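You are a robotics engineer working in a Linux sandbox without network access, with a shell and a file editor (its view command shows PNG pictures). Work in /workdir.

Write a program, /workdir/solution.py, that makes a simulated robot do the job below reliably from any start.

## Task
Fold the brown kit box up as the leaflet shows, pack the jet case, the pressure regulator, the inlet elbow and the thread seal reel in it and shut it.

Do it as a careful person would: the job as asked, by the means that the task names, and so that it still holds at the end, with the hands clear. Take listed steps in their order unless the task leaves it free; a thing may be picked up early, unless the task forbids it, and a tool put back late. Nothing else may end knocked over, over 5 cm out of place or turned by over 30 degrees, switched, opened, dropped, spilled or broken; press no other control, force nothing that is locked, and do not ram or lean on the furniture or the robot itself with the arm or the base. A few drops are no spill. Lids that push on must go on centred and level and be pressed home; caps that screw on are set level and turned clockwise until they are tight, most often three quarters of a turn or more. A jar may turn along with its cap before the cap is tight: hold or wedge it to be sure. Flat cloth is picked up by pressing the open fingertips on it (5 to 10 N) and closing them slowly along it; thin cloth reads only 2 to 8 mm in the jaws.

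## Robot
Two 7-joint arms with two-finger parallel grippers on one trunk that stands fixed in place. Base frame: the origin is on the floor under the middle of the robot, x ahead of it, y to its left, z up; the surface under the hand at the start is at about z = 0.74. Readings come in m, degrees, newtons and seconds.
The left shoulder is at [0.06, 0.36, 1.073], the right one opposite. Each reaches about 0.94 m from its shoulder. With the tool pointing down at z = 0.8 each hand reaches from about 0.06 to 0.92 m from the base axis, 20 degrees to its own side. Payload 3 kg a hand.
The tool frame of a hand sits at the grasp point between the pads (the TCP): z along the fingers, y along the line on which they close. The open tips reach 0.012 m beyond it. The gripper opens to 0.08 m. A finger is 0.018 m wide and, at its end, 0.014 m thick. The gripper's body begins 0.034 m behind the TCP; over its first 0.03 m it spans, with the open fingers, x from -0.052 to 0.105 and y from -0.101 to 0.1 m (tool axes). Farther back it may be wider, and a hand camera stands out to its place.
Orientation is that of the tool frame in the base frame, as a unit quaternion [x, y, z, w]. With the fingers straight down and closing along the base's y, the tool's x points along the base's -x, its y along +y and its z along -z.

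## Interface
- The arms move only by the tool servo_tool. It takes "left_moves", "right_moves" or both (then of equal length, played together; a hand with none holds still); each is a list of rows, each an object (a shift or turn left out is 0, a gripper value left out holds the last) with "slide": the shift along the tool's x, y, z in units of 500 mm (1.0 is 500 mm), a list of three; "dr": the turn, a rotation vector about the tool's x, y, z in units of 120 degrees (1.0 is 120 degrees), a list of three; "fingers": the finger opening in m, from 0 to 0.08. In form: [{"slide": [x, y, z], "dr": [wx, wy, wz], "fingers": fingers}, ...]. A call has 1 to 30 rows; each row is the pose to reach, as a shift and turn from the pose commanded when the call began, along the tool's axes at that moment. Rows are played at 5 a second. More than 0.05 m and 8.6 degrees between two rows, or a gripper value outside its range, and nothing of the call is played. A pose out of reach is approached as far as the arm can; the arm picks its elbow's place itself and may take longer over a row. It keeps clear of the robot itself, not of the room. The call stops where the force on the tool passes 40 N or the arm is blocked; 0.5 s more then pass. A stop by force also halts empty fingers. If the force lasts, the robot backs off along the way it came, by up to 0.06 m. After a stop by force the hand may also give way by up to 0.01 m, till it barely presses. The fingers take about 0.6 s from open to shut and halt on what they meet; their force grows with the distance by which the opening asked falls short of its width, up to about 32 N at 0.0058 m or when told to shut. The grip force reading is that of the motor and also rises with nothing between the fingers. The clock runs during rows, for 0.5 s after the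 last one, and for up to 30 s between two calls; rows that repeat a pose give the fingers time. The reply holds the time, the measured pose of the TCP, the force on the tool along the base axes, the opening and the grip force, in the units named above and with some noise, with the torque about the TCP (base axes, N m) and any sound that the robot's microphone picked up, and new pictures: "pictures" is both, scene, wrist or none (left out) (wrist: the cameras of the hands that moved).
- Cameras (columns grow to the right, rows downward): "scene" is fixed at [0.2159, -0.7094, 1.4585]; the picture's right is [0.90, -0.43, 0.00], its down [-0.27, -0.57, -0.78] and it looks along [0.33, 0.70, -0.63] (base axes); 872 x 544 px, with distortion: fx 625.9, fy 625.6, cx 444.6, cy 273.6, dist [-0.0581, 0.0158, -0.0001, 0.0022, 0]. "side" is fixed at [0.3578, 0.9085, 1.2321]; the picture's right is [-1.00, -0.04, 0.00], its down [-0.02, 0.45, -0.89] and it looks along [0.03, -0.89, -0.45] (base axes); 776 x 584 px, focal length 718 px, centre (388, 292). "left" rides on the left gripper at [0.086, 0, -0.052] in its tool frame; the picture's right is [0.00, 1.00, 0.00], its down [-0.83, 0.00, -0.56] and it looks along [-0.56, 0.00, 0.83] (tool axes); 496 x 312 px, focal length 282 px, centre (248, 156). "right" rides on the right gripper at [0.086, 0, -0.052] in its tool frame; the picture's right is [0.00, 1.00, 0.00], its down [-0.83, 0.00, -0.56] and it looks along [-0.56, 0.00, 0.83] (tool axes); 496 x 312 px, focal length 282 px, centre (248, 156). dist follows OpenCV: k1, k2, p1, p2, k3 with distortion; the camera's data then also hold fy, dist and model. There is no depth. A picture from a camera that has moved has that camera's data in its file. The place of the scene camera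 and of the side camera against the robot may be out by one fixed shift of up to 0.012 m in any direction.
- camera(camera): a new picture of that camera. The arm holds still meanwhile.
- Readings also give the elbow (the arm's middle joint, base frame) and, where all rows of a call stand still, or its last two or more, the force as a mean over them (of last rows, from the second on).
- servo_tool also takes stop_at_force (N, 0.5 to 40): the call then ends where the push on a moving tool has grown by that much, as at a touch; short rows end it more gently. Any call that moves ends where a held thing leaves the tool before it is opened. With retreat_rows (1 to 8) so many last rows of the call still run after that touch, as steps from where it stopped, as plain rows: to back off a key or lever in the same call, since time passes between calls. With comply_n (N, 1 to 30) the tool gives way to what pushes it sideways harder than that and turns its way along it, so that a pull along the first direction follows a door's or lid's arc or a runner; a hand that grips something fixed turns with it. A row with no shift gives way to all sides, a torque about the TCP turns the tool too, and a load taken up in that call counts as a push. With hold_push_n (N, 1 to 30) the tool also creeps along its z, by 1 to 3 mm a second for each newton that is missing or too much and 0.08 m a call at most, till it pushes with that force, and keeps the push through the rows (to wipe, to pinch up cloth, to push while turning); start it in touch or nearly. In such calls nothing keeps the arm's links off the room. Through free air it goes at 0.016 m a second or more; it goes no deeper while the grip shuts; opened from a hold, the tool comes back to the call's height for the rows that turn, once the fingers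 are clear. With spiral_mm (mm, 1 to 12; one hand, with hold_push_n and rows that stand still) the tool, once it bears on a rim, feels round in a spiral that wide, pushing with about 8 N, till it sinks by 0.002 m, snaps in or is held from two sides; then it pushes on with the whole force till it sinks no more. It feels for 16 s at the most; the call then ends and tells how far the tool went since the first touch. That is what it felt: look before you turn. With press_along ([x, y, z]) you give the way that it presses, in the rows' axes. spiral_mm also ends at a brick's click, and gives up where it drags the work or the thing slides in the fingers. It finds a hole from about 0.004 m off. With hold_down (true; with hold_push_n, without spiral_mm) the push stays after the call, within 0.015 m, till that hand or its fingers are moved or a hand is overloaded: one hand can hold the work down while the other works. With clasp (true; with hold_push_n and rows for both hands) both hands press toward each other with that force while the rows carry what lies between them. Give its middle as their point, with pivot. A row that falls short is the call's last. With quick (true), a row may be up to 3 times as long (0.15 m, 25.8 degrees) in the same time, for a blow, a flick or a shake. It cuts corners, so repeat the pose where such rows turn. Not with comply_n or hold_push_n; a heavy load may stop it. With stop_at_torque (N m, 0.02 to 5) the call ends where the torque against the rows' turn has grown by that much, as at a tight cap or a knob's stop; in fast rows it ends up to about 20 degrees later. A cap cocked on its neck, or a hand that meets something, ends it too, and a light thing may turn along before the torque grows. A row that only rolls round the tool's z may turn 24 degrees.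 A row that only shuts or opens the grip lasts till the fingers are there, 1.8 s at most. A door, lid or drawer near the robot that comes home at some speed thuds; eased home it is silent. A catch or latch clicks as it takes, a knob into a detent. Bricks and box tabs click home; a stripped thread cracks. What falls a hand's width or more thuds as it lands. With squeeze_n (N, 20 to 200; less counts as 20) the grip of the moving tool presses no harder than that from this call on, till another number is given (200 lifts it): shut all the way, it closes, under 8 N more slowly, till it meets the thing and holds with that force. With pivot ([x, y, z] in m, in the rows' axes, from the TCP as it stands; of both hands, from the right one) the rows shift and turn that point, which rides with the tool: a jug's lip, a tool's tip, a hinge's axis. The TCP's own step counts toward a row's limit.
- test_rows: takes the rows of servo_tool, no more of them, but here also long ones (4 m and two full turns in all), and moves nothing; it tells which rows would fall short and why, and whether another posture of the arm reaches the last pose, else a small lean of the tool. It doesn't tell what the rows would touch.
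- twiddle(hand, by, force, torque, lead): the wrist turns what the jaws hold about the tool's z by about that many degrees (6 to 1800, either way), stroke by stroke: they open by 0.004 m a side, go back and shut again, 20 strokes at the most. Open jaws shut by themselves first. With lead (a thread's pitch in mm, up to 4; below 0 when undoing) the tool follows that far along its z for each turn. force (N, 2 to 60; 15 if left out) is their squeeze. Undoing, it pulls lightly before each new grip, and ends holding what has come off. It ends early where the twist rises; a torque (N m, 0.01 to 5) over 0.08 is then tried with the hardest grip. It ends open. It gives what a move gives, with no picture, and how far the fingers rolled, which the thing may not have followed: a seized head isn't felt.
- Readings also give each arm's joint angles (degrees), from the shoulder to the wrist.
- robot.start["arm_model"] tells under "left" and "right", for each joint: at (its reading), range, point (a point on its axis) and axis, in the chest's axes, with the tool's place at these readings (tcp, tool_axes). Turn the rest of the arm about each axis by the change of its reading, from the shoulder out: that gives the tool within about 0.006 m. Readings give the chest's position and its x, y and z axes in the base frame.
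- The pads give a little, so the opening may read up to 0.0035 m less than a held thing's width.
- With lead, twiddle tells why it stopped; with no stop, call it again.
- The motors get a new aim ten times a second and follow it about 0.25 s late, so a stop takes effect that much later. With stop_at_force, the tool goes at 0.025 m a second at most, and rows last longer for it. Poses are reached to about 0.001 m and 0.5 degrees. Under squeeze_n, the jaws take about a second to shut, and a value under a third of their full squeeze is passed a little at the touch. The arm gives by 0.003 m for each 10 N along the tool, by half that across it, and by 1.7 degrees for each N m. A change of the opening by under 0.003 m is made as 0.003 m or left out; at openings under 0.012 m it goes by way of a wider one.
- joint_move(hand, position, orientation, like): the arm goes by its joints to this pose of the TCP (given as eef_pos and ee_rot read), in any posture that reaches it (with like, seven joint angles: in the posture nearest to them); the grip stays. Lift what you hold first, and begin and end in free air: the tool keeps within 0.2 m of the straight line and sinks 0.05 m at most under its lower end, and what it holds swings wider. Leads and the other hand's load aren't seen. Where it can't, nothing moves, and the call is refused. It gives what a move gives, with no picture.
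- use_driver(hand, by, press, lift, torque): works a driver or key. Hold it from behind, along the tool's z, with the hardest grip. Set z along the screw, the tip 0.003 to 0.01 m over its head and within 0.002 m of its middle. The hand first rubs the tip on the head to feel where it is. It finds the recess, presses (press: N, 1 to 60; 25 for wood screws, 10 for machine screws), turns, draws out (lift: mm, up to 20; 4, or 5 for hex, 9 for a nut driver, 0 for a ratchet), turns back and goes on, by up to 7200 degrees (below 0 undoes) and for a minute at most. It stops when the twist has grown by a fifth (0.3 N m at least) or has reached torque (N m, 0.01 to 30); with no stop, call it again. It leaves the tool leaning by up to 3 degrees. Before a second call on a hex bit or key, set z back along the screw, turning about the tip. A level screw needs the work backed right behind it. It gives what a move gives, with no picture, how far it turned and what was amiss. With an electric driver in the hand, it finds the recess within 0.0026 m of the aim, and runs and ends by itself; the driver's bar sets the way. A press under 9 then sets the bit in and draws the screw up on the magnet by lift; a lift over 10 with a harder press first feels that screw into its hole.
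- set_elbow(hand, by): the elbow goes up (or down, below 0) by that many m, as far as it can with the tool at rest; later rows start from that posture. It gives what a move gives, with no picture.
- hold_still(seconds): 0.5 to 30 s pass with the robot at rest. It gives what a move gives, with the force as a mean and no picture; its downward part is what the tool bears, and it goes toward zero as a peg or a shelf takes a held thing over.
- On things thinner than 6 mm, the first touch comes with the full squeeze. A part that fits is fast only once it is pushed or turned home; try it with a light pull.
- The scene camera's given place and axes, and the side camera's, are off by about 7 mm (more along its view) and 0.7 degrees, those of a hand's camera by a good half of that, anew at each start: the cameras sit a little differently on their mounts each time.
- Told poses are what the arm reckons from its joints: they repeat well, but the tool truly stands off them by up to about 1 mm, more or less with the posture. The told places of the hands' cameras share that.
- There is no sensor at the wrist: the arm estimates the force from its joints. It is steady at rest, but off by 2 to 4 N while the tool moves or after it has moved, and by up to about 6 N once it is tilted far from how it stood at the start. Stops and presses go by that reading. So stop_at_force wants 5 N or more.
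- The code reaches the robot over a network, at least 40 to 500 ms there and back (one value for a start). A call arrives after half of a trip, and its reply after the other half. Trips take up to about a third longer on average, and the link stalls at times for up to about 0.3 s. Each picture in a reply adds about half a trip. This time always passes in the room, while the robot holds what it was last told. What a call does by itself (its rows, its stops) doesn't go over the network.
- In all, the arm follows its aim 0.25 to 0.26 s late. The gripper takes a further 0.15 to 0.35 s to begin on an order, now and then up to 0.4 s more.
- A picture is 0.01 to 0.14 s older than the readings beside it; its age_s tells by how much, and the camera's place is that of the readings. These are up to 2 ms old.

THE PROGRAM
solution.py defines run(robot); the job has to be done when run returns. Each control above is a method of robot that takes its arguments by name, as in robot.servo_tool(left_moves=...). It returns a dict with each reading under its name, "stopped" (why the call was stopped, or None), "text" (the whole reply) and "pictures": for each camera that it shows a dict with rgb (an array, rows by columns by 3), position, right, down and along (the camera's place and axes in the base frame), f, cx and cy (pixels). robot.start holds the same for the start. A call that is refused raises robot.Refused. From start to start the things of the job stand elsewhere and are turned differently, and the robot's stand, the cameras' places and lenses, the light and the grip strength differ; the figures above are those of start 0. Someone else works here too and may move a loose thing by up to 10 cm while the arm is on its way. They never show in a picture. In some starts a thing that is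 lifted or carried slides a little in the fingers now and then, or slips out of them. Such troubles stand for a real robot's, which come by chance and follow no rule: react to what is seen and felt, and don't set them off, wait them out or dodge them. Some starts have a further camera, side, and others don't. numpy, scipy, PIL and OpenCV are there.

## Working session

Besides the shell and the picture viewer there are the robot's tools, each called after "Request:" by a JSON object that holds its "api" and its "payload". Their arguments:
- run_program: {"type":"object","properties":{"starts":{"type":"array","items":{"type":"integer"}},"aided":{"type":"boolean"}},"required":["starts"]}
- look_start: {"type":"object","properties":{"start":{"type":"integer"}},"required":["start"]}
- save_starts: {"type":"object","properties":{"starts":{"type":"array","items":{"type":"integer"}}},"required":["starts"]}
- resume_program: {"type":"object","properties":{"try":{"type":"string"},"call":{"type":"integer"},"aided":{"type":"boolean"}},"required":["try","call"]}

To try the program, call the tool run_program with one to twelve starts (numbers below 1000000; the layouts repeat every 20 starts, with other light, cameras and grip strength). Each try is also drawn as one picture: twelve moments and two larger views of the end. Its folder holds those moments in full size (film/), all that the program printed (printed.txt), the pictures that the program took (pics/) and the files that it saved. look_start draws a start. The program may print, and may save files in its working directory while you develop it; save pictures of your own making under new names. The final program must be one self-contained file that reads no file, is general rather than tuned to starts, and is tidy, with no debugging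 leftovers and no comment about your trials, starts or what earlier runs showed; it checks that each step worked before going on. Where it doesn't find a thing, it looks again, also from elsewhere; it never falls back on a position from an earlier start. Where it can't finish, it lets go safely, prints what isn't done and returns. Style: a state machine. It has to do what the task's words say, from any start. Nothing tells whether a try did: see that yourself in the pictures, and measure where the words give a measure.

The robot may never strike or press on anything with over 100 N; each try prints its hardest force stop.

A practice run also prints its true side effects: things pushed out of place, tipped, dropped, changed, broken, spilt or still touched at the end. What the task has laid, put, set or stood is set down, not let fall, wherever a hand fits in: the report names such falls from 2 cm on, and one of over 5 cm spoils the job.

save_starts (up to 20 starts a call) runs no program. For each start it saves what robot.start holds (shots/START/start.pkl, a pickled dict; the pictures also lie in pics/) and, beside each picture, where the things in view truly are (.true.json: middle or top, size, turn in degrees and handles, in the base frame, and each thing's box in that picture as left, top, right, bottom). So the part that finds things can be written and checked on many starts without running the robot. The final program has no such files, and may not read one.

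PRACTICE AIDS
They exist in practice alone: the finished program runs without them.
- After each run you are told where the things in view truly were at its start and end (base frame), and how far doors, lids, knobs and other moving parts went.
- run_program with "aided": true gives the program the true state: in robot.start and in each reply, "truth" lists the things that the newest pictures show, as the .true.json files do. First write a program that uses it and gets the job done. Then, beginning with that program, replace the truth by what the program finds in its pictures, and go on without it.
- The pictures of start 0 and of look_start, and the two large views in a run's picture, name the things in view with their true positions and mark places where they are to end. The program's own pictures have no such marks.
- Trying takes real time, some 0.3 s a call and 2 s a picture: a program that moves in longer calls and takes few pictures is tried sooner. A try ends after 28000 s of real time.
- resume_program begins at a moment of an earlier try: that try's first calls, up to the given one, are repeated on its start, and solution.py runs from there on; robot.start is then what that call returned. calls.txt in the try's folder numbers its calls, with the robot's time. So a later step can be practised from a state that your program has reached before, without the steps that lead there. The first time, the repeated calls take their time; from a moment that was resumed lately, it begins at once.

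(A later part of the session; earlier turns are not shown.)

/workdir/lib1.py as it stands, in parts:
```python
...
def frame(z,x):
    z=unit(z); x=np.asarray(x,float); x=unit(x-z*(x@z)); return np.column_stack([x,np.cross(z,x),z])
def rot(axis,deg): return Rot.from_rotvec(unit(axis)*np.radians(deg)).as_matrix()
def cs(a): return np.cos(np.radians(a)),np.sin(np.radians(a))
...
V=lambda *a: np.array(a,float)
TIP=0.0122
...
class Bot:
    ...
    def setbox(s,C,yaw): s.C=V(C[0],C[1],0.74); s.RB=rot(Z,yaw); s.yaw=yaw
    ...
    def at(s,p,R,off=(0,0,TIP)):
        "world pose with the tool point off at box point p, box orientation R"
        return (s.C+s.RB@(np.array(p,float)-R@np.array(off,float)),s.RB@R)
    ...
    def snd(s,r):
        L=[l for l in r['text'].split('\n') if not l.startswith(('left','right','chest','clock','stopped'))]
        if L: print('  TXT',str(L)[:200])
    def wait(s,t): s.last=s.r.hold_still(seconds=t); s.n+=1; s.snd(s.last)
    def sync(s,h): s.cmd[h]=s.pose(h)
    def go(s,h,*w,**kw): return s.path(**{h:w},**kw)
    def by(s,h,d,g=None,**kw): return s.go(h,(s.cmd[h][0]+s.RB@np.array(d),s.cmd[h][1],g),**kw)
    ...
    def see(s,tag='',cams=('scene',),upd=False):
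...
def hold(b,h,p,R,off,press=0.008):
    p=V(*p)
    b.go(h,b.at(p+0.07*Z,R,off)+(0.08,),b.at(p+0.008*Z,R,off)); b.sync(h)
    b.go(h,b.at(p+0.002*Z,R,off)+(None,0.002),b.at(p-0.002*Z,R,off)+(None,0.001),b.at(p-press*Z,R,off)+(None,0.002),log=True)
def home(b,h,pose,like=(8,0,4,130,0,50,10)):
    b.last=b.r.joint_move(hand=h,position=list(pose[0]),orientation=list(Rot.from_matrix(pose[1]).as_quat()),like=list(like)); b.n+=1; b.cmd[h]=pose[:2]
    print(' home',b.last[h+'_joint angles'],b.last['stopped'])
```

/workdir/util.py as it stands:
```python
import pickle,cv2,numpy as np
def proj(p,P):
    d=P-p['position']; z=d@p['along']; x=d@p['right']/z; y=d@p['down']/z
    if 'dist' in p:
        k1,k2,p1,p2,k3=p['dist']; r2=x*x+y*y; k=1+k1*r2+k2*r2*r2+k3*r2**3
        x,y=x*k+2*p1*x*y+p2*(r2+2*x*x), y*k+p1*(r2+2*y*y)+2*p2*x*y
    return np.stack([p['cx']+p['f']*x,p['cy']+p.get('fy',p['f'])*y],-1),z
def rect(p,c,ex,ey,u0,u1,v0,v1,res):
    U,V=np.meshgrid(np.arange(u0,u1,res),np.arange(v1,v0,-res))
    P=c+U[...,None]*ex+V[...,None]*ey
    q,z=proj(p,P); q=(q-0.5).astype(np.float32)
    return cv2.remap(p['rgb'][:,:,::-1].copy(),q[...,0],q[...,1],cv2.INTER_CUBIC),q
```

```bash
cd /workdir && ls runs/032_start13/pics | tail -14; python3 - <<'EOF'
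import cv2,glob,numpy as np,json
from util import proj
fs=sorted(glob.glob('runs/032_start13/pics/*scene.png'))[-5:-1]; gs=sorted(glob.glob('runs/032_start13/pics/*side.png'))[-3:]
print(fs,gs)
ims=[cv2.resize(cv2.imread(f)[200:400,400:640],None,fx=2.5,fy=2.5,interpolation=cv2.INTER_CUBIC) for f in fs]
cv2.imwrite('tmp/a.png',np.vstack([np.hstack(ims[:2]),np.hstack(ims[2:])]))
EOF
```

```text
314_scene.json
314_scene.png
316_scene.json
316_scene.png
318_scene.json
318_scene.png
319_side.json
319_side.png
321_scene.json
321_scene.png
323_scene.json
323_scene.png
324_side.json
324_side.png
['runs/032_start13/pics/314_scene.png', 'runs/032_start13/pics/316_scene.png', 'runs/032_start13/pics/318_scene.png', 'runs/032_start13/pics/321_scene.png'] ['runs/032_start13/pics/308_side.png', 'runs/032_start13/pics/319_side.png', 'runs/032_start13/pics/324_side.png']
```

View /workdir/tmp/a.png

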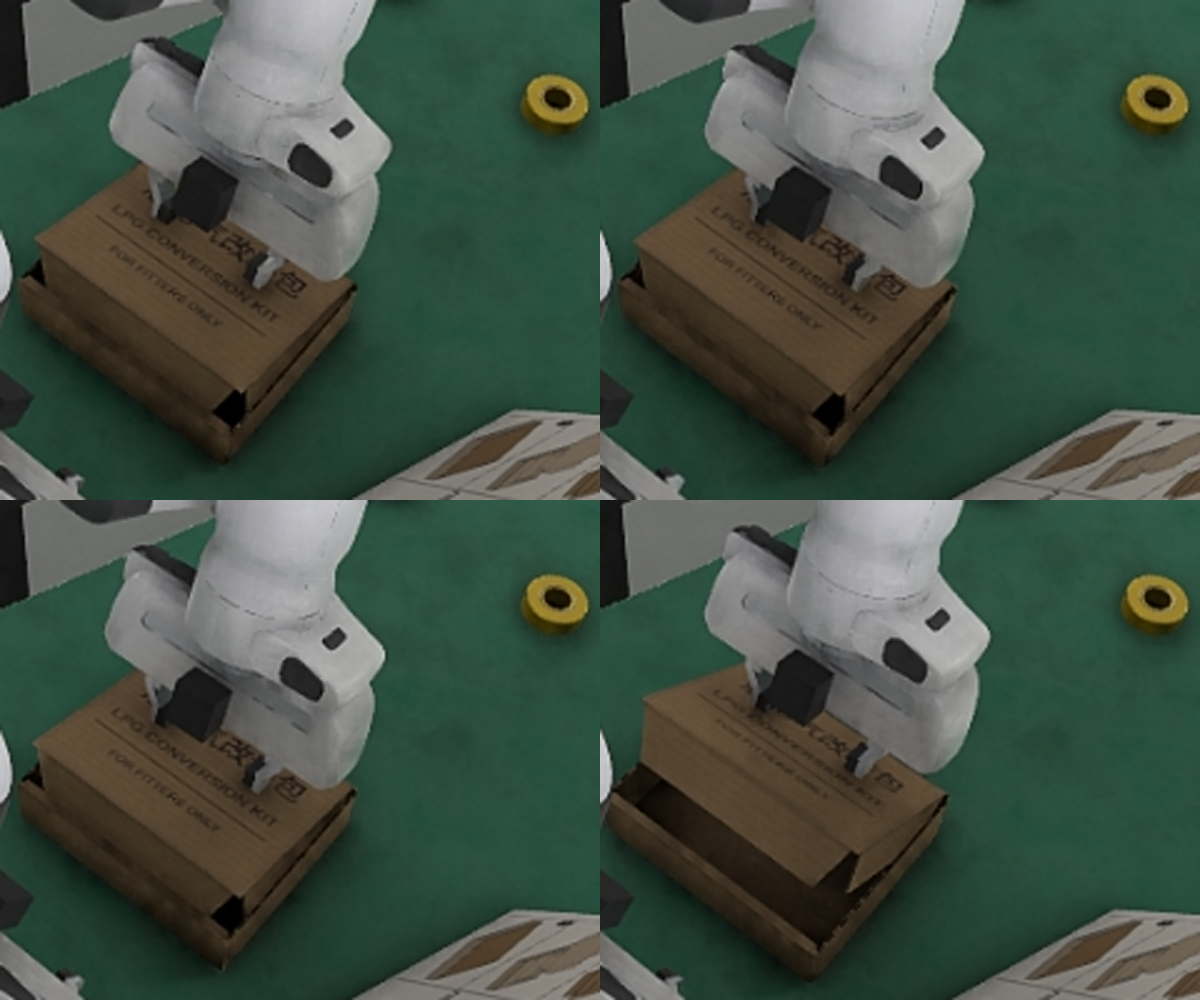

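```bash
cd /workdir && sed -n 259,266p runs/032_start13/calls.txt; cat > f9.py <<'EOF'
DOWN=frame(-Z,-X)
def lidpt(T,BW,s,n=0):
    return V(0,0.078+0.051*cs(BW)[0]+s*cs(T)[0]-n*cs(T)[1],0.001+0.051*cs(BW)[1]+s*cs(T)[1]+n*cs(T)[0])
def run(robot):
    b=Bot(robot); b.setbox((0.562,-0.033),21); h='left'
    def Q(T,BW,s,p,st=0.015,d=0):
        return b.at(lidpt(T,BW,s,d-0.001),rot(X,-p)@frame(-Z,Y),(-0.0088,0,TIP))+(0.07,st)
    H=lambda y,z,st=0.01: b.at((0,y,z),rot(X,38)@frame(-Z,-Y),(-0.0088,0,TIP))+(0.08,st)
    b.go('right',H(-0.0625,0.072),H(-0.085,0.072))
    b.go(h,Q(158,90,0.07,35,0.004),log=True); b.see(158,('scene',))
    b.go('right',H(-0.085,0.069),H(-0.060,0.069,0.005),log=True); b.see('tuck',('scene',))
    b.go(h,Q(166,90,0.07,35,0.003),log=True); b.see(166,('scene',))
    b.go('right',H(-0.1,0.075),H(-0.2,0.12,0.04)); b.see('away',('scene',))
    for T,p in ((170,25),(177,15)):
        b.go(h,Q(T,90,0.07,p,0.004),log=True); b.see(T,('scene',))
    b.go(h,Q(180,90,0.07,15,0.002,0.004),log=True); b.see('press',('scene','side'))
    b.wait(3)
    b.by(h,[0,0,0.008],step=0.002); b.see('up',('scene',))
    b.by(h,[0,0,0.02],step=0.004); b.see('up',('scene',))
    b.by(h,[0,0.1,0.12],step=0.02); b.see('end',('scene','side'))
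EOF
cat lib1.py f9.py > solution.py
```

```text
259 372.7 s camera
260 372.8 s camera
261 373.9 s servo_tool
262 373.9 s camera
263 374.0 s camera
264 374.9 s servo_tool
265 376.2 s servo_tool
266 377.6 s servo_tool
```

Request:
{"api": "resume_program", "payload": {"try": "032_start13", "call": 263, "aided": true}}

```text
start 13: the program ran to its end; ended at 396 s after 24 calls; force stops 1, the hardest at 40 N; side effects: none; picture: runs/033_start13/film.png
truly, at the start (base frame, m): brown kit box middle [0.565, -0.047, 0.741], turned 10.0 degrees; jet case middle [0.357, -0.238, 0.75], turned 70.0 degrees; brown kit box inside top [0.565, -0.045, 0.742], turned 10.0 degrees; pressure regulator middle [0.691, -0.398, 0.751], turned 170.0 degrees; inlet elbow middle [0.355, 0.31, 0.75], turned 160.0 degrees; thread seal reel middle [0.546, 0.339, 0.749], turned 58.0 degrees; brown kit box left front ear middle [0.463, -0.171, 0.741], turned to -0.0 degrees (shut 90.0, open 0.0); brown kit box right lid wing middle [0.639, 0.175, 0.741], turned to 0.0 degrees (shut 90.0, open 0.0); brown kit box lid flap middle [0.513, 0.246, 0.741], turned to 0.0 degrees (shut 90.0, open 0.0); brown kit box wall top middle [0.588, -0.176, 0.741], turned to -0.0 degrees (shut 90.0, open 0.0); brown kit box front wall middle [0.583, -0.149, 0.741], turned to -0.0 degrees (shut 90.0, open 0.0); brown kit box inner wall middle [0.593, -0.204, 0.741], turned to -0.0 degrees (shut 90.0, open 0.0); brown kit box left side middle [0.445, -0.068, 0.741], turned to 0.0 degrees (shut 90.0, open 0.0); brown kit box lid middle [0.53, 0.153, 0.741], turned to 0.0 degrees (shut 90.0, open 0.0); brown kit box right back ear middle [0.666, 0.076, 0.741], turned to 0.0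 degrees (shut 90.0, open 0.0); brown kit box back wall middle [0.547, 0.055, 0.741], turned to -0.0 degrees (shut 90.0, open 0.0)
truly, at the end (base frame, m): brown kit box middle [0.568, -0.039, 0.741], turned 21.0 degrees; jet case middle [0.357, -0.238, 0.75], turned 70.0 degrees; brown kit box inside top [0.567, -0.037, 0.742], turned 21.0 degrees; pressure regulator middle [0.691, -0.398, 0.751], turned 170.0 degrees; inlet elbow middle [0.355, 0.31, 0.75], turned 160.0 degrees; thread seal reel middle [0.546, 0.339, 0.749], turned 58.0 degrees; brown kit box lid flap middle [0.551, 0.006, 0.914], turned to 96.3 degrees (shut 90.0, open 0.0); brown kit box lid middle [0.536, 0.043, 0.852], turned to 54.6 degrees (shut 90.0, open 0.0); brown kit box left lid wing middle [0.46, -0.007, 0.85], turned to 98.1 degrees (shut 90.0, open 0.0); brown kit box right lid wing middle [0.629, 0.058, 0.849], turned to 89.3 degrees (shut 90.0, open 0.0); brown kit box wall top middle [0.595, -0.109, 0.792], turned to 87.7 degrees (shut 90.0, open 0.0); brown kit box front wall middle [0.596, -0.112, 0.767], turned to 89.4 degrees (shut 90.0, open 0.0); brown kit box back wall middle [0.534, 0.049, 0.761], turned to 52.0 degrees (shut 90.0, open 0.0); brown kit box left back ear middle [0.476, 0.008, 0.766], turned to 87.4 degrees (shut 90.0, open 0.0); brown kit box right back ear middle [0.604, 0.058, 0.767], turned to 87.1 degrees (shut 90.0, open 0.0); brown kit box left side middle [0.478, -0.073, 0.767], turned to 89.8 degrees (shut 90.0, open 0.0)
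truly, parts that move: brown kit box left front ear turns from 90 (shut) to 0 (open) degrees: -0 at the start, -0 to -0 on the way, -0 at the end; brown kit box right lid wing turns from 90 (shut) to 0 (open) degrees: 0 at the start, 0 to 89.3 on the way, 89.3 at the end; brown kit box lid flap turns from 90 (shut) to 0 (open) degrees: 0 at the start, 0 to 120.7 on the way, 96.3 at the end; brown kit box wall top turns from 90 (shut) to 0 (open) degrees: -0 at the start, -0 to 88.7 on the way, 87.7 at the end; brown kit box front wall turns from 90 (shut) to 0 (open) degrees: -0 at the start, -0 to 90.5 on the way, 89.4 at the end; brown kit box inner wall turns from 90 (shut) to 0 (open) degrees: -0 at the start, -0 to 91.5 on the way, 91.5 at the end; brown kit box left side turns from 90 (shut) to 0 (open) degrees: 0 at the start, 0 to 90.1 on the way, 89.8 at the end; brown kit box lid turns from 90 (shut) to 0 (open) degrees: 0 at the start, -0.2 to 92.1 on the way, 54.6 at the end
  l err [0.3 0.2 0.2] 0.2 F [ 0.4 -0.1  5.2] w 0.0702
#3 158 t377 ([0.567, -0.039, 0.741], 20.0, 0) BW=90 FL=97 FW=89 IW=90 LID=70 LS=90 LW=98 RBE=90 RW=89 WT=89
  r err [-1.4 -5.4 -5.6] 0.2 F [-0.5 -2.3  1.4] w 0.08
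  TXT ['stops so far: 1, the hardest at 40 N']
STOP 378.9 stopped in row 6 (right hand): the force on the tool passed its limit at 40 N (the readings are from after the stop); the commande {'right': array([-0.0014, -0.0798,  0.0676])}
#5 tuck t379 ([0.565, -0.033, 0.741], 21.0, 0) BW=90 FL=106 FW=90 IW=92 LID=72 LS=90 LW=98 RBE=90 RW=89 WT=88
  l err [0.2 1.4 1. ] 0.0 F [0.4 3.1 3.5] w 0.0702
  TXT ['stops so far: 1, the hardest at 40 N']
#7 166 t380 ([0.565, -0.033, 0.741], 21.0, 0) BW=90 FL=121 FW=89 IW=92 LID=81 LS=90 LW=98 RBE=90 RW=89 WT=88
  TXT ['stops so far: 1, the hardest at 40 N']
#9 away t382 ([0.565, -0.033, 0.741], 21.0, 0) BW=90 FL=96 IW=92 LID=82 LS=90 LW=98 RBE=90 RS=89 RW=89 WT=88
  l err [ 0.2  0.  -0.4] 0.2 F [2.4 1.  0.6] w 0.0702
  TXT ['stops so far: 1, the hardest at 40 N']
#11 170 t384 ([0.565, -0.033, 0.741], 21.0, 0) BW=90 FL=96 FW=89 IW=92 LID=86 LS=90 LW=98 RBE=90 RW=89 WT=88
  l err [ 0.6 -0.1  0.6] 0.1 F [2.  0.5 2.4] w 0.0698
  TXT ['stops so far: 1, the hardest at 40 N']
#13 177 t385 ([0.565, -0.032, 0.741], 21.0, 0) BW=90 FL=96 FW=89 IW=92 LID=91 LS=90 LW=98 RBE=90 RW=89 WT=88
  l err [ 0.5 -0.3  6.5] 0.2 F [-0.5  4.6 16.4] w 0.0702
  TXT ['stops so far: 1, the hardest at 40 N']
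#16 press t386 ([0.565, -0.032, 0.741], 21.0, 0) BW=90 FL=97 FW=89 IW=92 LID=92 LS=90 LW=98 RBE=90 RS=89 RW=89 WT=88
  TXT ['stops so far: 1, the hardest at 40 N']
  TXT ['stops so far: 1, the hardest at 40 N']
#19 up t391 ([0.565, -0.032, 0.741], 21.0, 0) BW=90 FL=96 FW=89 IW=92 LID=92 LS=90 RS=90 RW=89 WT=88
  TXT ['stops so far: 1, the hardest at 40 N']
#21 up t393 ([0.567, -0.036, 0.741], 21.0, 0) BW=86 FL=96 FW=89 IW=92 LID=76 LS=90 RS=90 RW=89 WT=88
  TXT ['stops so far: 1, the hardest at 40 N']
#24 end t395 ([0.568, -0.039, 0.741], 21.0, 0) BW=52 FL=96 FW=89 IW=92 LBE=87 LID=55 LW=98 RBE=87 RW=89 WT=88
```

```bash
cd /workdir
sed -i "s/'clock','stopped'))/'clock','stopped','stops'))/" lib1.py
cat > f9.py <<'EOF'
DOWN=frame(-Z,-X)
def run(robot):
    b=Bot(robot); b.setbox((0.56,-0.033),21); h='left'
    b.go(h,b.at((0,0.27,0.2),DOWN)); home(b,h,b.at((0,0.27,0.2),DOWN))
    def P(a,r=0.034,st=0.01): return b.at((0,0.2762+r*cs(a)[0]-0.001*cs(a)[1],0.001+r*cs(a)[1]+0.001*cs(a)[0]),DOWN,(0,0.014,TIP))+(0.0,st)
    b.go(h,P(120,0.08,0.04),P(120))
    for a in (60,40,20,0):
        b.go(h,*[P(x) for x in np.linspace(105,a,8)],log=True); b.wait(1.5); b.see(a,(h,))
        b.go(h,*[P(x) for x in np.linspace(a,115,8)]); b.wait(0.5); b.see('rel',(h,))
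    b.go(h,*[P(x) for x in np.linspace(105,0,8)]); b.wait(20);  b.go(h,*[P(x) for x in np.linspace(0,115,8)]); b.see('rel20',(h,))
    b.wait(10); b.see('later',(h,))
EOF
cat lib1.py f9.py > solution.py
```

```text
(no output)
```

Request:
{"api": "resume_program", "payload": {"try": "026_start13", "call": 229, "aided": true}}

```text
start 13: the program ran to its end; ended at 403 s after 33 calls; force stops 0; side effects: kit box roll is still touched; picture: runs/034_start13/film.png
truly, at the start (base frame, m): brown kit box middle [0.565, -0.047, 0.741], turned 10.0 degrees; jet case middle [0.357, -0.238, 0.75], turned 70.0 degrees; brown kit box inside top [0.565, -0.045, 0.742], turned 10.0 degrees; pressure regulator middle [0.691, -0.398, 0.751], turned 170.0 degrees; inlet elbow middle [0.355, 0.31, 0.75], turned 160.0 degrees; thread seal reel middle [0.546, 0.339, 0.749], turned 58.0 degrees; brown kit box left front ear middle [0.463, -0.171, 0.741], turned to -0.0 degrees (shut 90.0, open 0.0); brown kit box right lid wing middle [0.639, 0.175, 0.741], turned to 0.0 degrees (shut 90.0, open 0.0); brown kit box lid flap middle [0.513, 0.246, 0.741], turned to 0.0 degrees (shut 90.0, open 0.0); brown kit box wall top middle [0.588, -0.176, 0.741], turned to -0.0 degrees (shut 90.0, open 0.0); brown kit box front wall middle [0.583, -0.149, 0.741], turned to -0.0 degrees (shut 90.0, open 0.0); brown kit box inner wall middle [0.593, -0.204, 0.741], turned to -0.0 degrees (shut 90.0, open 0.0); brown kit box left side middle [0.445, -0.068, 0.741], turned to 0.0 degrees (shut 90.0, open 0.0); brown kit box lid middle [0.53, 0.153, 0.741], turned to 0.0 degrees (shut 90.0, open 0.0); brown kit box right back ear middle [0.666, 0.076, 0.741],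 turned to 0.0 degrees (shut 90.0, open 0.0); brown kit box back wall middle [0.547, 0.055, 0.741], turned to -0.0 degrees (shut 90.0, open 0.0)
truly, at the end (base frame, m): brown kit box middle [0.561, -0.033, 0.741], turned 21.0 degrees; jet case middle [0.357, -0.238, 0.75], turned 70.0 degrees; brown kit box inside top [0.561, -0.032, 0.743], turned 21.0 degrees; pressure regulator middle [0.691, -0.398, 0.751], turned 170.0 degrees; inlet elbow middle [0.355, 0.31, 0.75], turned 160.0 degrees; thread seal reel middle [0.546, 0.339, 0.749], turned 58.0 degrees; brown kit box wall top middle [0.588, -0.104, 0.792], turned to 88.4 degrees (shut 90.0, open 0.0); brown kit box inner wall middle [0.586, -0.101, 0.767], turned to 90.7 degrees (shut 90.0, open 0.0); brown kit box front wall middle [0.589, -0.107, 0.767], turned to 89.5 degrees (shut 90.0, open 0.0); brown kit box lid flap middle [0.458, 0.243, 0.75], turned to 24.8 degrees (shut 90.0, open 0.0); brown kit box lid middle [0.49, 0.156, 0.741], turned to 0.0 degrees (shut 90.0, open 0.0); brown kit box left lid wing middle [0.405, 0.128, 0.761], turned to 98.2 degrees (shut 90.0, open 0.0); brown kit box right lid wing middle [0.576, 0.192, 0.761], turned to 89.3 degrees (shut 90.0, open 0.0); brown kit box right side middle [0.651, 0.0, 0.767], turned to 90.1 degrees (shut 90.0, open 0.0); brown kit box left side middle [0.471, -0.067, 0.767], turned to 90.0 degrees (shut 90.0, open 0.0); brown kit box back wall middle [0.525, 0.064, 0.741], turned to -0.1 degrees (shut 90.0, open 0.0)
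truly, parts that move: brown kit box left front ear turns from 90 (shut) to 0 (open) degrees: -0 at the start, -0 to -0 on the way, -0 at the end; brown kit box right lid wing turns from 90 (shut) to 0 (open) degrees: 0 at the start, 0 to 89.3 on the way, 89.3 at the end; brown kit box lid flap turns from 90 (shut) to 0 (open) degrees: 0 at the start, 0 to 96.6 on the way, 24.8 at the end; brown kit box wall top turns from 90 (shut) to 0 (open) degrees: -0 at the start, -0 to 88.4 on the way, 88.4 at the end; brown kit box front wall turns from 90 (shut) to 0 (open) degrees: -0 at the start, -0 to 89.5 on the way, 89.5 at the end; brown kit box inner wall turns from 90 (shut) to 0 (open) degrees: -0 at the start, -0 to 91.4 on the way, 90.7 at the end; brown kit box left side turns from 90 (shut) to 0 (open) degrees: 0 at the start, 0 to 90.1 on the way, 90 at the end; brown kit box lid turns from 90 (shut) to 0 (open) degrees: 0 at the start, -0.3 to 0.1 on the way, 0 at the end
 home [-7.3, -10.9, 27.1, 149.2, 7.5, 41.0, 34.4] None
  l err [-0.1 -0.1 -0. ] 0.3 F [ 1.3 -0.9 -0.4] w 0.0
#6 60 t341 ([0.561, -0.033, 0.741], 21.0, 0) FL=59 FW=90 IW=91 LS=90 LW=98 RBE=84 RS=90 RW=89 WT=88
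#9 rel t344 ([0.561, -0.033, 0.741], 21.0, 0) FL=77 FW=90 IW=91 LS=90 LW=98 RS=90 RW=89 WT=88
  l err [-0.1  0.5  0.1] 0.2 F [ 0.9 -1.2 -1.2] w 0.0
#12 40 t349 ([0.561, -0.033, 0.741], 21.0, 0) FL=39 FW=90 IW=91 LS=90 LW=98 RBE=84 RS=90 RW=89 WT=88
#15 rel t352 ([0.561, -0.033, 0.741], 21.0, 0) FL=67 FW=90 IW=91 LS=90 LW=98 RS=90 RW=89 WT=88
  l err [-0.1 -0.3  0.5] 0.3 F [ 1.6 -1.1  1.5] w 0.0
#18 20 t356 ([0.561, -0.033, 0.742], 21.0, 0) FL=20 FW=90 IW=91 LS=90 LW=98 RBE=84 RS=90 RW=89 WT=88
#21 rel t360 ([0.561, -0.033, 0.741], 21.0, 0) FL=48 FW=90 IW=91 LS=90 LW=98 RS=90 RW=89 WT=88
  l err [-0.   0.3  1. ] 0.2 F [ 0.1 -0.9  5.6] w 0.0
#24 0 t364 ([0.561, -0.033, 0.741], 21.0, 0) FW=90 IW=91 LS=90 LW=98 RBE=84 RS=90 RW=89 WT=88
#27 rel t368 ([0.561, -0.033, 0.741], 21.0, 0) FL=28 FW=90 IW=91 LS=90 LW=98 RS=90 RW=89 WT=88
#31 rel20 t393 ([0.561, -0.033, 0.741], 21.0, 0) FL=25 FW=90 IW=91 LS=90 LW=98 RS=90 RW=89 WT=88
#33 later t403 ([0.561, -0.033, 0.741], 21.0, 0) FL=25 FW=90 IW=91 LS=90 LW=98 RS=90 RW=89 WT=88
```

```bash
cd /workdir
cat > f10.py <<'EOF'
DOWN=frame(-Z,-X)
def lidpt(T,BW,s,n=0):
    return V(0,0.078+0.051*cs(BW)[0]+s*cs(T)[0]-n*cs(T)[1],0.001+0.051*cs(BW)[1]+s*cs(T)[1]+n*cs(T)[0])
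def lift(b,h,hinge,out,L,cam,name,w=0.08,a1=50):
    hinge=V(*hinge); out=V(*out)
    R=rot(np.cross(Z,out),np.degrees(0.0025/w))@frame(-Z,cam)
    sg=np.sign(R[:,1]@out); off=(0,w/2*sg,TIP)
    P=lambda u,z,st=0.04: b.at(hinge+out*u+Z*(z+0.0005),R,off)+(w,st)
    r=L-0.005
    b.go(h,P(L+0.007,0.09),P(L+0.007,0.01)); b.sync(h)
    for k in range(3):
        b.go(h,P(L+0.007,0.003,0.01),P(L+0.007,-0.001,0.001),P(r+0.001,-0.001,0.002),*[P(r*cs(a)[0],r*cs(a)[1],0.01) for a in np.linspace(0,a1,int(a1/5)+1)],log=True)
        A=b.see('s',(h,))
        if A.get(name,0)>30: break
        b.go(h,P(L+0.007,0.04))
    return P
def run(robot):
    b=Bot(robot); b.setbox((0.559,-0.032),21); h='left'
    RR=rot(X,40)@frame(-Z,Y); off=(-0.0088,0,TIP)
    home(b,h,b.at((0,0.3,0.17),DOWN))
    b.go('right',b.at((0,0.12,0.13),RR))
    hold(b,'right',(-0.01,0.155,0.002),RR,off,0.009)
    P=lift(b,'left',(0.05,0.2762,0),(0,1,0),0.043,-X,'FL',0.06)
    b.go('left',P(0.023,0.027,0.008),P(0.008,0.031,0.008),P(-0.002,0.031,0.008),log=True); b.see('80',('left',)); b.wait(1)
    b.go('left',P(0.045,0.02,0.02),P(0.05,0.1))
    b.by('right',[0,0,0.1]); b.go('right',b.at((0,-0.15,0.2),frame(-Z,Y))); home(b,'right',b.at((0,-0.15,0.2),frame(-Z,-Y)),(20,20,5,120,0,40,-80))
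    b.see('flap',('scene',),upd=True)
    hold(b,'right',(0,-0.076,0.053),rot(X,38)@frame(-Z,-Y),(0.0088,0,TIP),0.008)
    def Q(T,BW,s,p,st=0.015,d=0):
        return b.at(lidpt(T,BW,s,d-0.001),rot(X,-p)@frame(-Z,Y),(-0.0088,0,TIP))+(0.07,st)
    b.go(h,b.at((0,0.33,0.13),frame(-Z,Y))+(0.07,),Q(3,3,0.21,18,0.04),Q(3,3,0.163,18,0.02)); b.see('under',('scene',))
    b.go(h,*[Q(T,T,s,p) for T,s,p in ((10,0.161,28),(20,0.158,40),(35,0.15,45),(50,0.14,45))],log=True); b.see('50',('scene','side'))
    b.go(h,*[Q(T,T,s,45) for T,s in ((65,0.13),(80,0.115),(88,0.09),(92,0.065))],log=True); b.see('90',('scene','side'))
    b.go(h,*[Q(T,90,0.055,p) for T,p in ((102,45),(110,45),(120,45),(130,40))],log=True); b.see(130,('scene','side'))
    H=lambda y,z,p=15,st=0.01: b.at((0,y,z),rot(X,p)@frame(-Z,-Y),(-0.0088,0,TIP))+(0.08,st)
    b.by('right',[0,0,0.012]); b.go('right',H(-0.125,0.07,30,0.03),H(-0.125,0.062))
    b.go(h,*[Q(T,90,0.055,p,0.006) for T,p in ((140,40),(150,38),(156,38))],log=True); b.see(156,('scene','right'))
EOF
cat lib1.py f10.py > solution.py
```

```text
(no output)
```

Request:
{"api": "resume_program", "payload": {"try": "025_start13", "call": 201, "aided": true}}

```text
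start 13: the program crashed; ended at 284 s after 1 calls; force stops 0; side effects: none; picture: runs/035_start13/film.png
truly, at the start (base frame, m): brown kit box middle [0.565, -0.047, 0.741], turned 10.0 degrees; jet case middle [0.357, -0.238, 0.75], turned 70.0 degrees; brown kit box inside top [0.565, -0.045, 0.742], turned 10.0 degrees; pressure regulator middle [0.691, -0.398, 0.751], turned 170.0 degrees; inlet elbow middle [0.355, 0.31, 0.75], turned 160.0 degrees; thread seal reel middle [0.546, 0.339, 0.749], turned 58.0 degrees; brown kit box left front ear middle [0.463, -0.171, 0.741], turned to -0.0 degrees (shut 90.0, open 0.0); brown kit box right lid wing middle [0.639, 0.175, 0.741], turned to 0.0 degrees (shut 90.0, open 0.0); brown kit box lid flap middle [0.513, 0.246, 0.741], turned to 0.0 degrees (shut 90.0, open 0.0); brown kit box wall top middle [0.588, -0.176, 0.741], turned to -0.0 degrees (shut 90.0, open 0.0); brown kit box front wall middle [0.583, -0.149, 0.741], turned to -0.0 degrees (shut 90.0, open 0.0); brown kit box inner wall middle [0.593, -0.204, 0.741], turned to -0.0 degrees (shut 90.0, open 0.0); brown kit box left side middle [0.445, -0.068, 0.741], turned to 0.0 degrees (shut 90.0, open 0.0); brown kit box lid middle [0.53, 0.153, 0.741], turned to 0.0 degrees (shut 90.0, open 0.0); brown kit box right back ear middle [0.666, 0.076, 0.741], turned to 0.0 degrees (shut 90.0, open 0.0); brown kit box back wall middle [0.547, 0.055, 0.741], turned to -0.0 degrees (shut 90.0, open 0.0)
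truly, at the end (base frame, m): brown kit box middle [0.559, -0.032, 0.741], turned 21.0 degrees; jet case middle [0.357, -0.238, 0.75], turned 70.0 degrees; brown kit box inside top [0.558, -0.031, 0.742], turned 21.0 degrees; pressure regulator middle [0.691, -0.398, 0.751], turned 170.0 degrees; inlet elbow middle [0.355, 0.31, 0.75], turned 160.0 degrees; thread seal reel middle [0.546, 0.339, 0.749], turned 58.0 degrees; brown kit box left back ear middle [0.467, 0.016, 0.766], turned to 85.1 degrees (shut 90.0, open 0.0); brown kit box right back ear middle [0.596, 0.065, 0.766], turned to 84.2 degrees (shut 90.0, open 0.0); brown kit box back wall middle [0.522, 0.065, 0.741], turned to 0.0 degrees (shut 90.0, open 0.0); brown kit box lid flap middle [0.454, 0.246, 0.741], turned to 0.0 degrees (shut 90.0, open 0.0); brown kit box lid middle [0.487, 0.157, 0.741], turned to -0.0 degrees (shut 90.0, open 0.0); brown kit box left side middle [0.469, -0.066, 0.767], turned to 90.1 degrees (shut 90.0, open 0.0); brown kit box right side middle [0.649, 0.002, 0.767], turned to 90.1 degrees (shut 90.0, open 0.0); brown kit box left lid wing middle [0.402, 0.129, 0.761], turned to 98.3 degrees (shut 90.0, open 0.0); brown kit box right lid wing middle [0.573, 0.193, 0.761], turned to 89.4 degrees (shut 90.0, open 0.0); brown kit box wall top middle [0.586, -0.103, 0.792], turned to 87.7 degrees (shut 90.0, open 0.0)
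truly, parts that move: brown kit box left front ear turns from 90 (shut) to 0 (open) degrees: -0 at the start, -0 to -0 on the way, -0 at the end; brown kit box right lid wing turns from 90 (shut) to 0 (open) degrees: 0 at the start, 0 to 89.4 on the way, 89.4 at the end; brown kit box lid flap turns from 90 (shut) to 0 (open) degrees: 0 at the start, 0 to 0 on the way, 0 at the end; brown kit box wall top turns from 90 (shut) to 0 (open) degrees: -0 at the start, -0 to 87.7 on the way, 87.7 at the end; brown kit box front wall turns from 90 (shut) to 0 (open) degrees: -0 at the start, -0 to -0 on the way, -0 at the end; brown kit box inner wall turns from 90 (shut) to 0 (open) degrees: -0 at the start, -0 to -0 on the way, -0 at the end; brown kit box left side turns from 90 (shut) to 0 (open) degrees: 0 at the start, 0 to 90.1 on the way, 90.1 at the end; brown kit box lid turns from 90 (shut) to 0 (open) degrees: 0 at the start, 0 to 0 on the way, -0 at the end
Traceback (most recent call last):
  File "solution.py", line 117, in run
    home(b,h,b.at((0,0.3,0.17),DOWN))
    ~~~~^^^^^^^^^^^^^^^^^^^^^^^^^^^^^
  File "solution.py", line 96, in home
    b.last=b.r.joint_move(hand=h,position=list(pose[0]),orientation=list(Rot.from_matrix(pose[1]).as_quat()),like=list(like)); b.n+=1; b.cmd[h]=pose[:2]
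           ~~~~~~~~~~~~~~^^^^^^^^^^^^^^^^^^^^^^^^^^^^^^^^^^^^^^^^^^^^^^^^^^^^^^^^^^^^^^^^^^^^^^^^^^^^^^^^^^^^^^^^^^^^^^^^^^^^
Refused: it found no way there; nothing moved
```

```bash
cd /workdir && python3 - <<'EOF'
s=open('f10.py').read()
s=s.replace("    home(b,h,b.at((0,0.3,0.17),DOWN))\n","""    print(b.last['left_joint angles'],b.last['right_joint angles'])
    b.go('right',b.at((0,-0.15,0.17),DOWN)); b.go(h,b.at((0,0.27,0.2),DOWN)); print(b.last['left_joint angles'])
    try: home(b,h,b.at((0,0.27,0.2),DOWN))
    except robot.Refused as e: print(e)
""")
open('f10.py','w').write(s)
EOF
cat lib1.py f10.py > solution.py
```

```text
(no output)
```

Request:
{"api": "resume_program", "payload": {"try": "025_start13", "call": 201, "aided": true}}

```text
start 13: the program ran to its end; ended at 344 s after 35 calls; force stops 2, the hardest at 41 N; side effects: kit box flap is still touched; picture: runs/036_start13/film.png
truly, at the start (base frame, m): brown kit box middle [0.565, -0.047, 0.741], turned 10.0 degrees; jet case middle [0.357, -0.238, 0.75], turned 70.0 degrees; brown kit box inside top [0.565, -0.045, 0.742], turned 10.0 degrees; pressure regulator middle [0.691, -0.398, 0.751], turned 170.0 degrees; inlet elbow middle [0.355, 0.31, 0.75], turned 160.0 degrees; thread seal reel middle [0.546, 0.339, 0.749], turned 58.0 degrees; brown kit box left front ear middle [0.463, -0.171, 0.741], turned to -0.0 degrees (shut 90.0, open 0.0); brown kit box right lid wing middle [0.639, 0.175, 0.741], turned to 0.0 degrees (shut 90.0, open 0.0); brown kit box lid flap middle [0.513, 0.246, 0.741], turned to 0.0 degrees (shut 90.0, open 0.0); brown kit box wall top middle [0.588, -0.176, 0.741], turned to -0.0 degrees (shut 90.0, open 0.0); brown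 kit box front wall middle [0.583, -0.149, 0.741], turned to -0.0 degrees (shut 90.0, open 0.0); brown kit box inner wall middle [0.593, -0.204, 0.741], turned to -0.0 degrees (shut 90.0, open 0.0); brown kit box left side middle [0.445, -0.068, 0.741], turned to 0.0 degrees (shut 90.0, open 0.0); brown kit box lid middle [0.53, 0.153, 0.741], turned to 0.0 degrees (shut 90.0, open 0.0); brown kit box right back ear middle [0.666, 0.076, 0.741], turned to 0.0 degrees (shut 90.0, open 0.0); brown kit box back wall middle [0.547, 0.055, 0.741], turned to -0.0 degrees (shut 90.0, open 0.0)
truly, at the end (base frame, m): brown kit box middle [0.622, -0.2, 0.741], turned 20.0 degrees; jet case middle [0.357, -0.238, 0.75], turned 70.0 degrees; brown kit box inside top [0.622, -0.198, 0.742], turned 20.0 degrees; pressure regulator middle [0.691, -0.398, 0.751], turned 170.0 degrees; inlet elbow middle [0.355, 0.31, 0.75], turned 160.0 degrees; thread seal reel middle [0.546, 0.339, 0.749], turned 58.0 degrees; brown kit box lid middle [0.566, -0.04, 0.808], turned to 49.5 degrees (shut 90.0, open 0.0); brown kit box lid flap middle [0.554, -0.006, 0.89], turned to 47.6 degrees (shut 90.0, open 0.0); brown kit box left back ear middle [0.532, -0.149, 0.766], turned to 84.8 degrees (shut 90.0, open 0.0); brown kit box back wall middle [0.588, -0.102, 0.744], turned to 6.7 degrees (shut 90.0, open 0.0); brown kit box right back ear middle [0.661, -0.103, 0.766], turned to 84.0 degrees (shut 90.0, open 0.0); brown kit box left lid wing middle [0.486, -0.083, 0.822], turned to 98.1 degrees (shut 90.0, open 0.0); brown kit box left side middle [0.532, -0.232, 0.767], turned to 90.1 degrees (shut 90.0, open 0.0); brown kit box right side middle [0.713, -0.167, 0.767], turned to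 89.9 degrees (shut 90.0, open 0.0); brown kit box wall top middle [0.648, -0.271, 0.792], turned to 89.0 degrees (shut 90.0, open 0.0); brown kit box right lid wing middle [0.658, -0.022, 0.822], turned to 89.3 degrees (shut 90.0, open 0.0)
truly, parts that move: brown kit box left front ear turns from 90 (shut) to 0 (open) degrees: -0 at the start, -0 to -0 on the way, -0 at the end; brown kit box right lid wing turns from 90 (shut) to 0 (open) degrees: 0 at the start, 0 to 89.4 on the way, 89.3 at the end; brown kit box lid flap turns from 90 (shut) to 0 (open) degrees: 0 at the start, 0 to 89.1 on the way, 47.6 at the end; brown kit box wall top turns from 90 (shut) to 0 (open) degrees: -0 at the start, -0 to 89.4 on the way, 89 at the end; brown kit box front wall turns from 90 (shut) to 0 (open) degrees: -0 at the start, -0 to 89.5 on the way, 89.4 at the end; brown kit box inner wall turns from 90 (shut) to 0 (open) degrees: -0 at the start, -0 to 91.4 on the way, 90.1 at the end; brown kit box left side turns from 90 (shut) to 0 (open) degrees: 0 at the start, 0 to 90.1 on the way, 90.1 at the end; brown kit box lid turns from 90 (shut) to 0 (open) degrees: 0 at the start, 0 to 88.6 on the way, 49.5 at the end
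[121.1, 31.3, -103.6, 156.3, 47.8, 42.7, -3.1] [36.2, 25.4, 6.5, 110.1, -3.8, 44.6, 23.7]
[124.7, 36.4, -104.3, 146.7, 45.3, 53.6, 7.5]
 home [-7.4, -11.2, 27.2, 149.5, 8.0, 40.8, 34.0] None
  r err [ 0.2 -1.   9.3] 0.2 F [-8.8 -1.8 26.7] w 0.08
  l err [0.9 3.7 1.2] 0.4 F [ 3.2 11.1  6.4] w 0.0616
#9 s t307 ([0.56, -0.033, 0.741], 21.0, 0) FL=44 IW=91 LBE=85 LS=90 LW=98 RBE=84 RS=90 RW=89
  l err [ 1.4 -0.6 11.9] 1.1 F [-1.1  2.1 29.6] w 0.0608
#11 80 t309 ([0.56, -0.034, 0.741], 20.0, 0) FL=89 IW=91 LBE=85 LS=90 LW=98 RBE=84 RS=90 RW=89
 home [10.4, 14.4, 8.7, 118.4, -2.9, 47.4, -90.3] None
#17 flap t321 ([0.56, -0.034, 0.741], 20.0, 0) FL=36 FW=89 IW=91 LW=98 RBE=84 RS=90 RW=89 WT=88
  r err [ 0.3 -0.8  8. ] 0.2 F [-6.8  0.2 24.8] w 0.08
#21 under t330 ([0.561, -0.035, 0.741], 20.0, 0) FL=58 FW=90 IW=91 LBE=85 LS=90 LW=98 RS=90 RW=89 WT=88
  l err [ 0.3  0.4 -0.1] 0.3 F [-1.6  0.9  0.3] w 0.0706
#24 50 t334 ([0.561, -0.035, 0.741], 20.0, 0) FL=47 FW=90 IW=91 LBE=85 LID=35 LS=90 LW=98 RS=90 RW=89 WT=88
  l err [ 1.8 17.2 35.2] 1.1 F [ 0.  -0.8 -1. ] w 0.0706
STOP 336.8 stopped in row 12 (right hand): the force on the tool passed its limit at 40 N (the readings are from after the stop); the command {'left': array([0.0018, 0.107 , 0.1546])}
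#27 90 t337 ([0.59, -0.11, 0.741], 19.0, 0) BW=10 FL=47 FW=89 IW=90 LBE=85 LID=62 LS=90 LW=98 RBE=84 RS=90 RW=89 WT=89
  l err [ 4.  36.  35.4] 6.1 F [ 1.2  2.1 -0.4] w 0.0706
STOP 338.5 stopped in row 5 (left hand): the force on the tool passed its limit at 41 N (the readings are from after the stop); the commanded {'left': array([0.004 , 0.094 , 0.1339])}
#30 130 t338 ([0.6, -0.134, 0.741], 19.0, 0) BW=9 FL=47 FW=90 IW=90 LBE=85 LID=56 LS=90 LW=98 RBE=84 RS=90 WT=89
  l err [-1.8  0.8  1.3] 0.5 F [-1.6  0.7  0.5] w 0.0706
#35 156 t344 ([0.622, -0.2, 0.741], 20.0, 0) BW=7 FL=48 LBE=85 LID=50 LS=90 LW=98 RBE=84 RS=90 RW=89 WT=89
```

```bash
cd /workdir && python3 - <<'EOF'
s=open('f10.py').read()
i=s.index("    b.go('left',P(0.023"); 
s=s[:i]+'''    b.go('left',P(0.023,0.027,0.008),P(0.016,0.025,0.008),log=True); b.see('60',('left',))
    def G(T,t,g,n=0.03,st=0.02,ds=0.0):
        return b.at(lidpt(T,T,0.1472+ds)+rot(X,t)@V(0,0,n)+0.05*X,rot(X,t)@DOWN,(0,0,0))+(g,st)
    b.go(h,G(0,-25,0.04,st=0.01)); b.go(h,G(0,-25,0.0),log=True); b.see('pinch',('left',))
    b.by('right',[0,0,0.1]); b.go('right',b.at((0,-0.15,0.2),frame(-Z,Y))); home(b,'right',b.at((0,-0.15,0.2),frame(-Z,-Y)),(20,20,5,120,0,40,-80))
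    hold(b,'right',(0,-0.076,0.053),rot(X,38)@frame(-Z,-Y),(0.0088,0,TIP),0.008)
    b.go(h,*[G(T,t,0.0,ds=0.002) for T,t in ((10,-15),(20,-5),(30,0),(40,5),(50,10),(60,10),(70,10),(80,10),(88,10))],log=True); b.wait(1); b.see(88,('scene','side'))
    b.go(h,*[G(T,t,0.0,ds=0.001) for T,t in ((75,10),(60,15),(45,30),(30,45))],log=True); b.wait(1); b.see(30,('scene','side'))
    b.go(h,G(30,10,0.0),G(30,0,0.0)); b.go(h,G(30,0,0.05)); b.go(h,G(30,0,0.05,0.09)); b.see('rel',('scene','side'))
    def Q(T,BW,s,p,st=0.015,d=0):
        return b.at(lidpt(T,BW,s,d-0.001),rot(X,-p)@frame(-Z,Y),(-0.0088,0,TIP))+(0.07,st)
    b.go(h,b.at((0,0.33,0.22),frame(-Z,Y))+(0.07,),Q(20,20,0.22,45,0.04),Q(20,20,0.14,45,0.02)); b.see('under',('scene',))
    b.go(h,*[Q(T,T,s,p) for T,s,p in ((35,0.135,45),(50,0.13,45))],log=True); A=b.see('50',('scene','side'))
    if A.get('LID',0)>25: return
    b.go(h,*[Q(T,T,s,45) for T,s in ((65,0.125),(80,0.115),(88,0.09),(92,0.065))],log=True); b.see('90',('scene','side'))
    b.go(h,*[Q(T,90,0.055,p) for T,p in ((102,45),(110,45),(120,45),(130,40))],log=True); b.see(130,('scene','side'))
    H=lambda y,z,p=15,st=0.01: b.at((0,y,z),rot(X,p)@frame(-Z,-Y),(-0.0088,0,TIP))+(0.08,st)
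    b.by('right',[0,0,0.012]); b.go('right',H(-0.125,0.07,30,0.03),H(-0.125,0.062))
    b.go(h,*[Q(T,90,0.055,p,0.006) for T,p in ((140,40),(150,38),(156,38))],log=True); b.see(156,('scene','right'))
'''
open('f10.py','w').write(s)
EOF
cat lib1.py f10.py > solution.py
```

```text
(no output)
```

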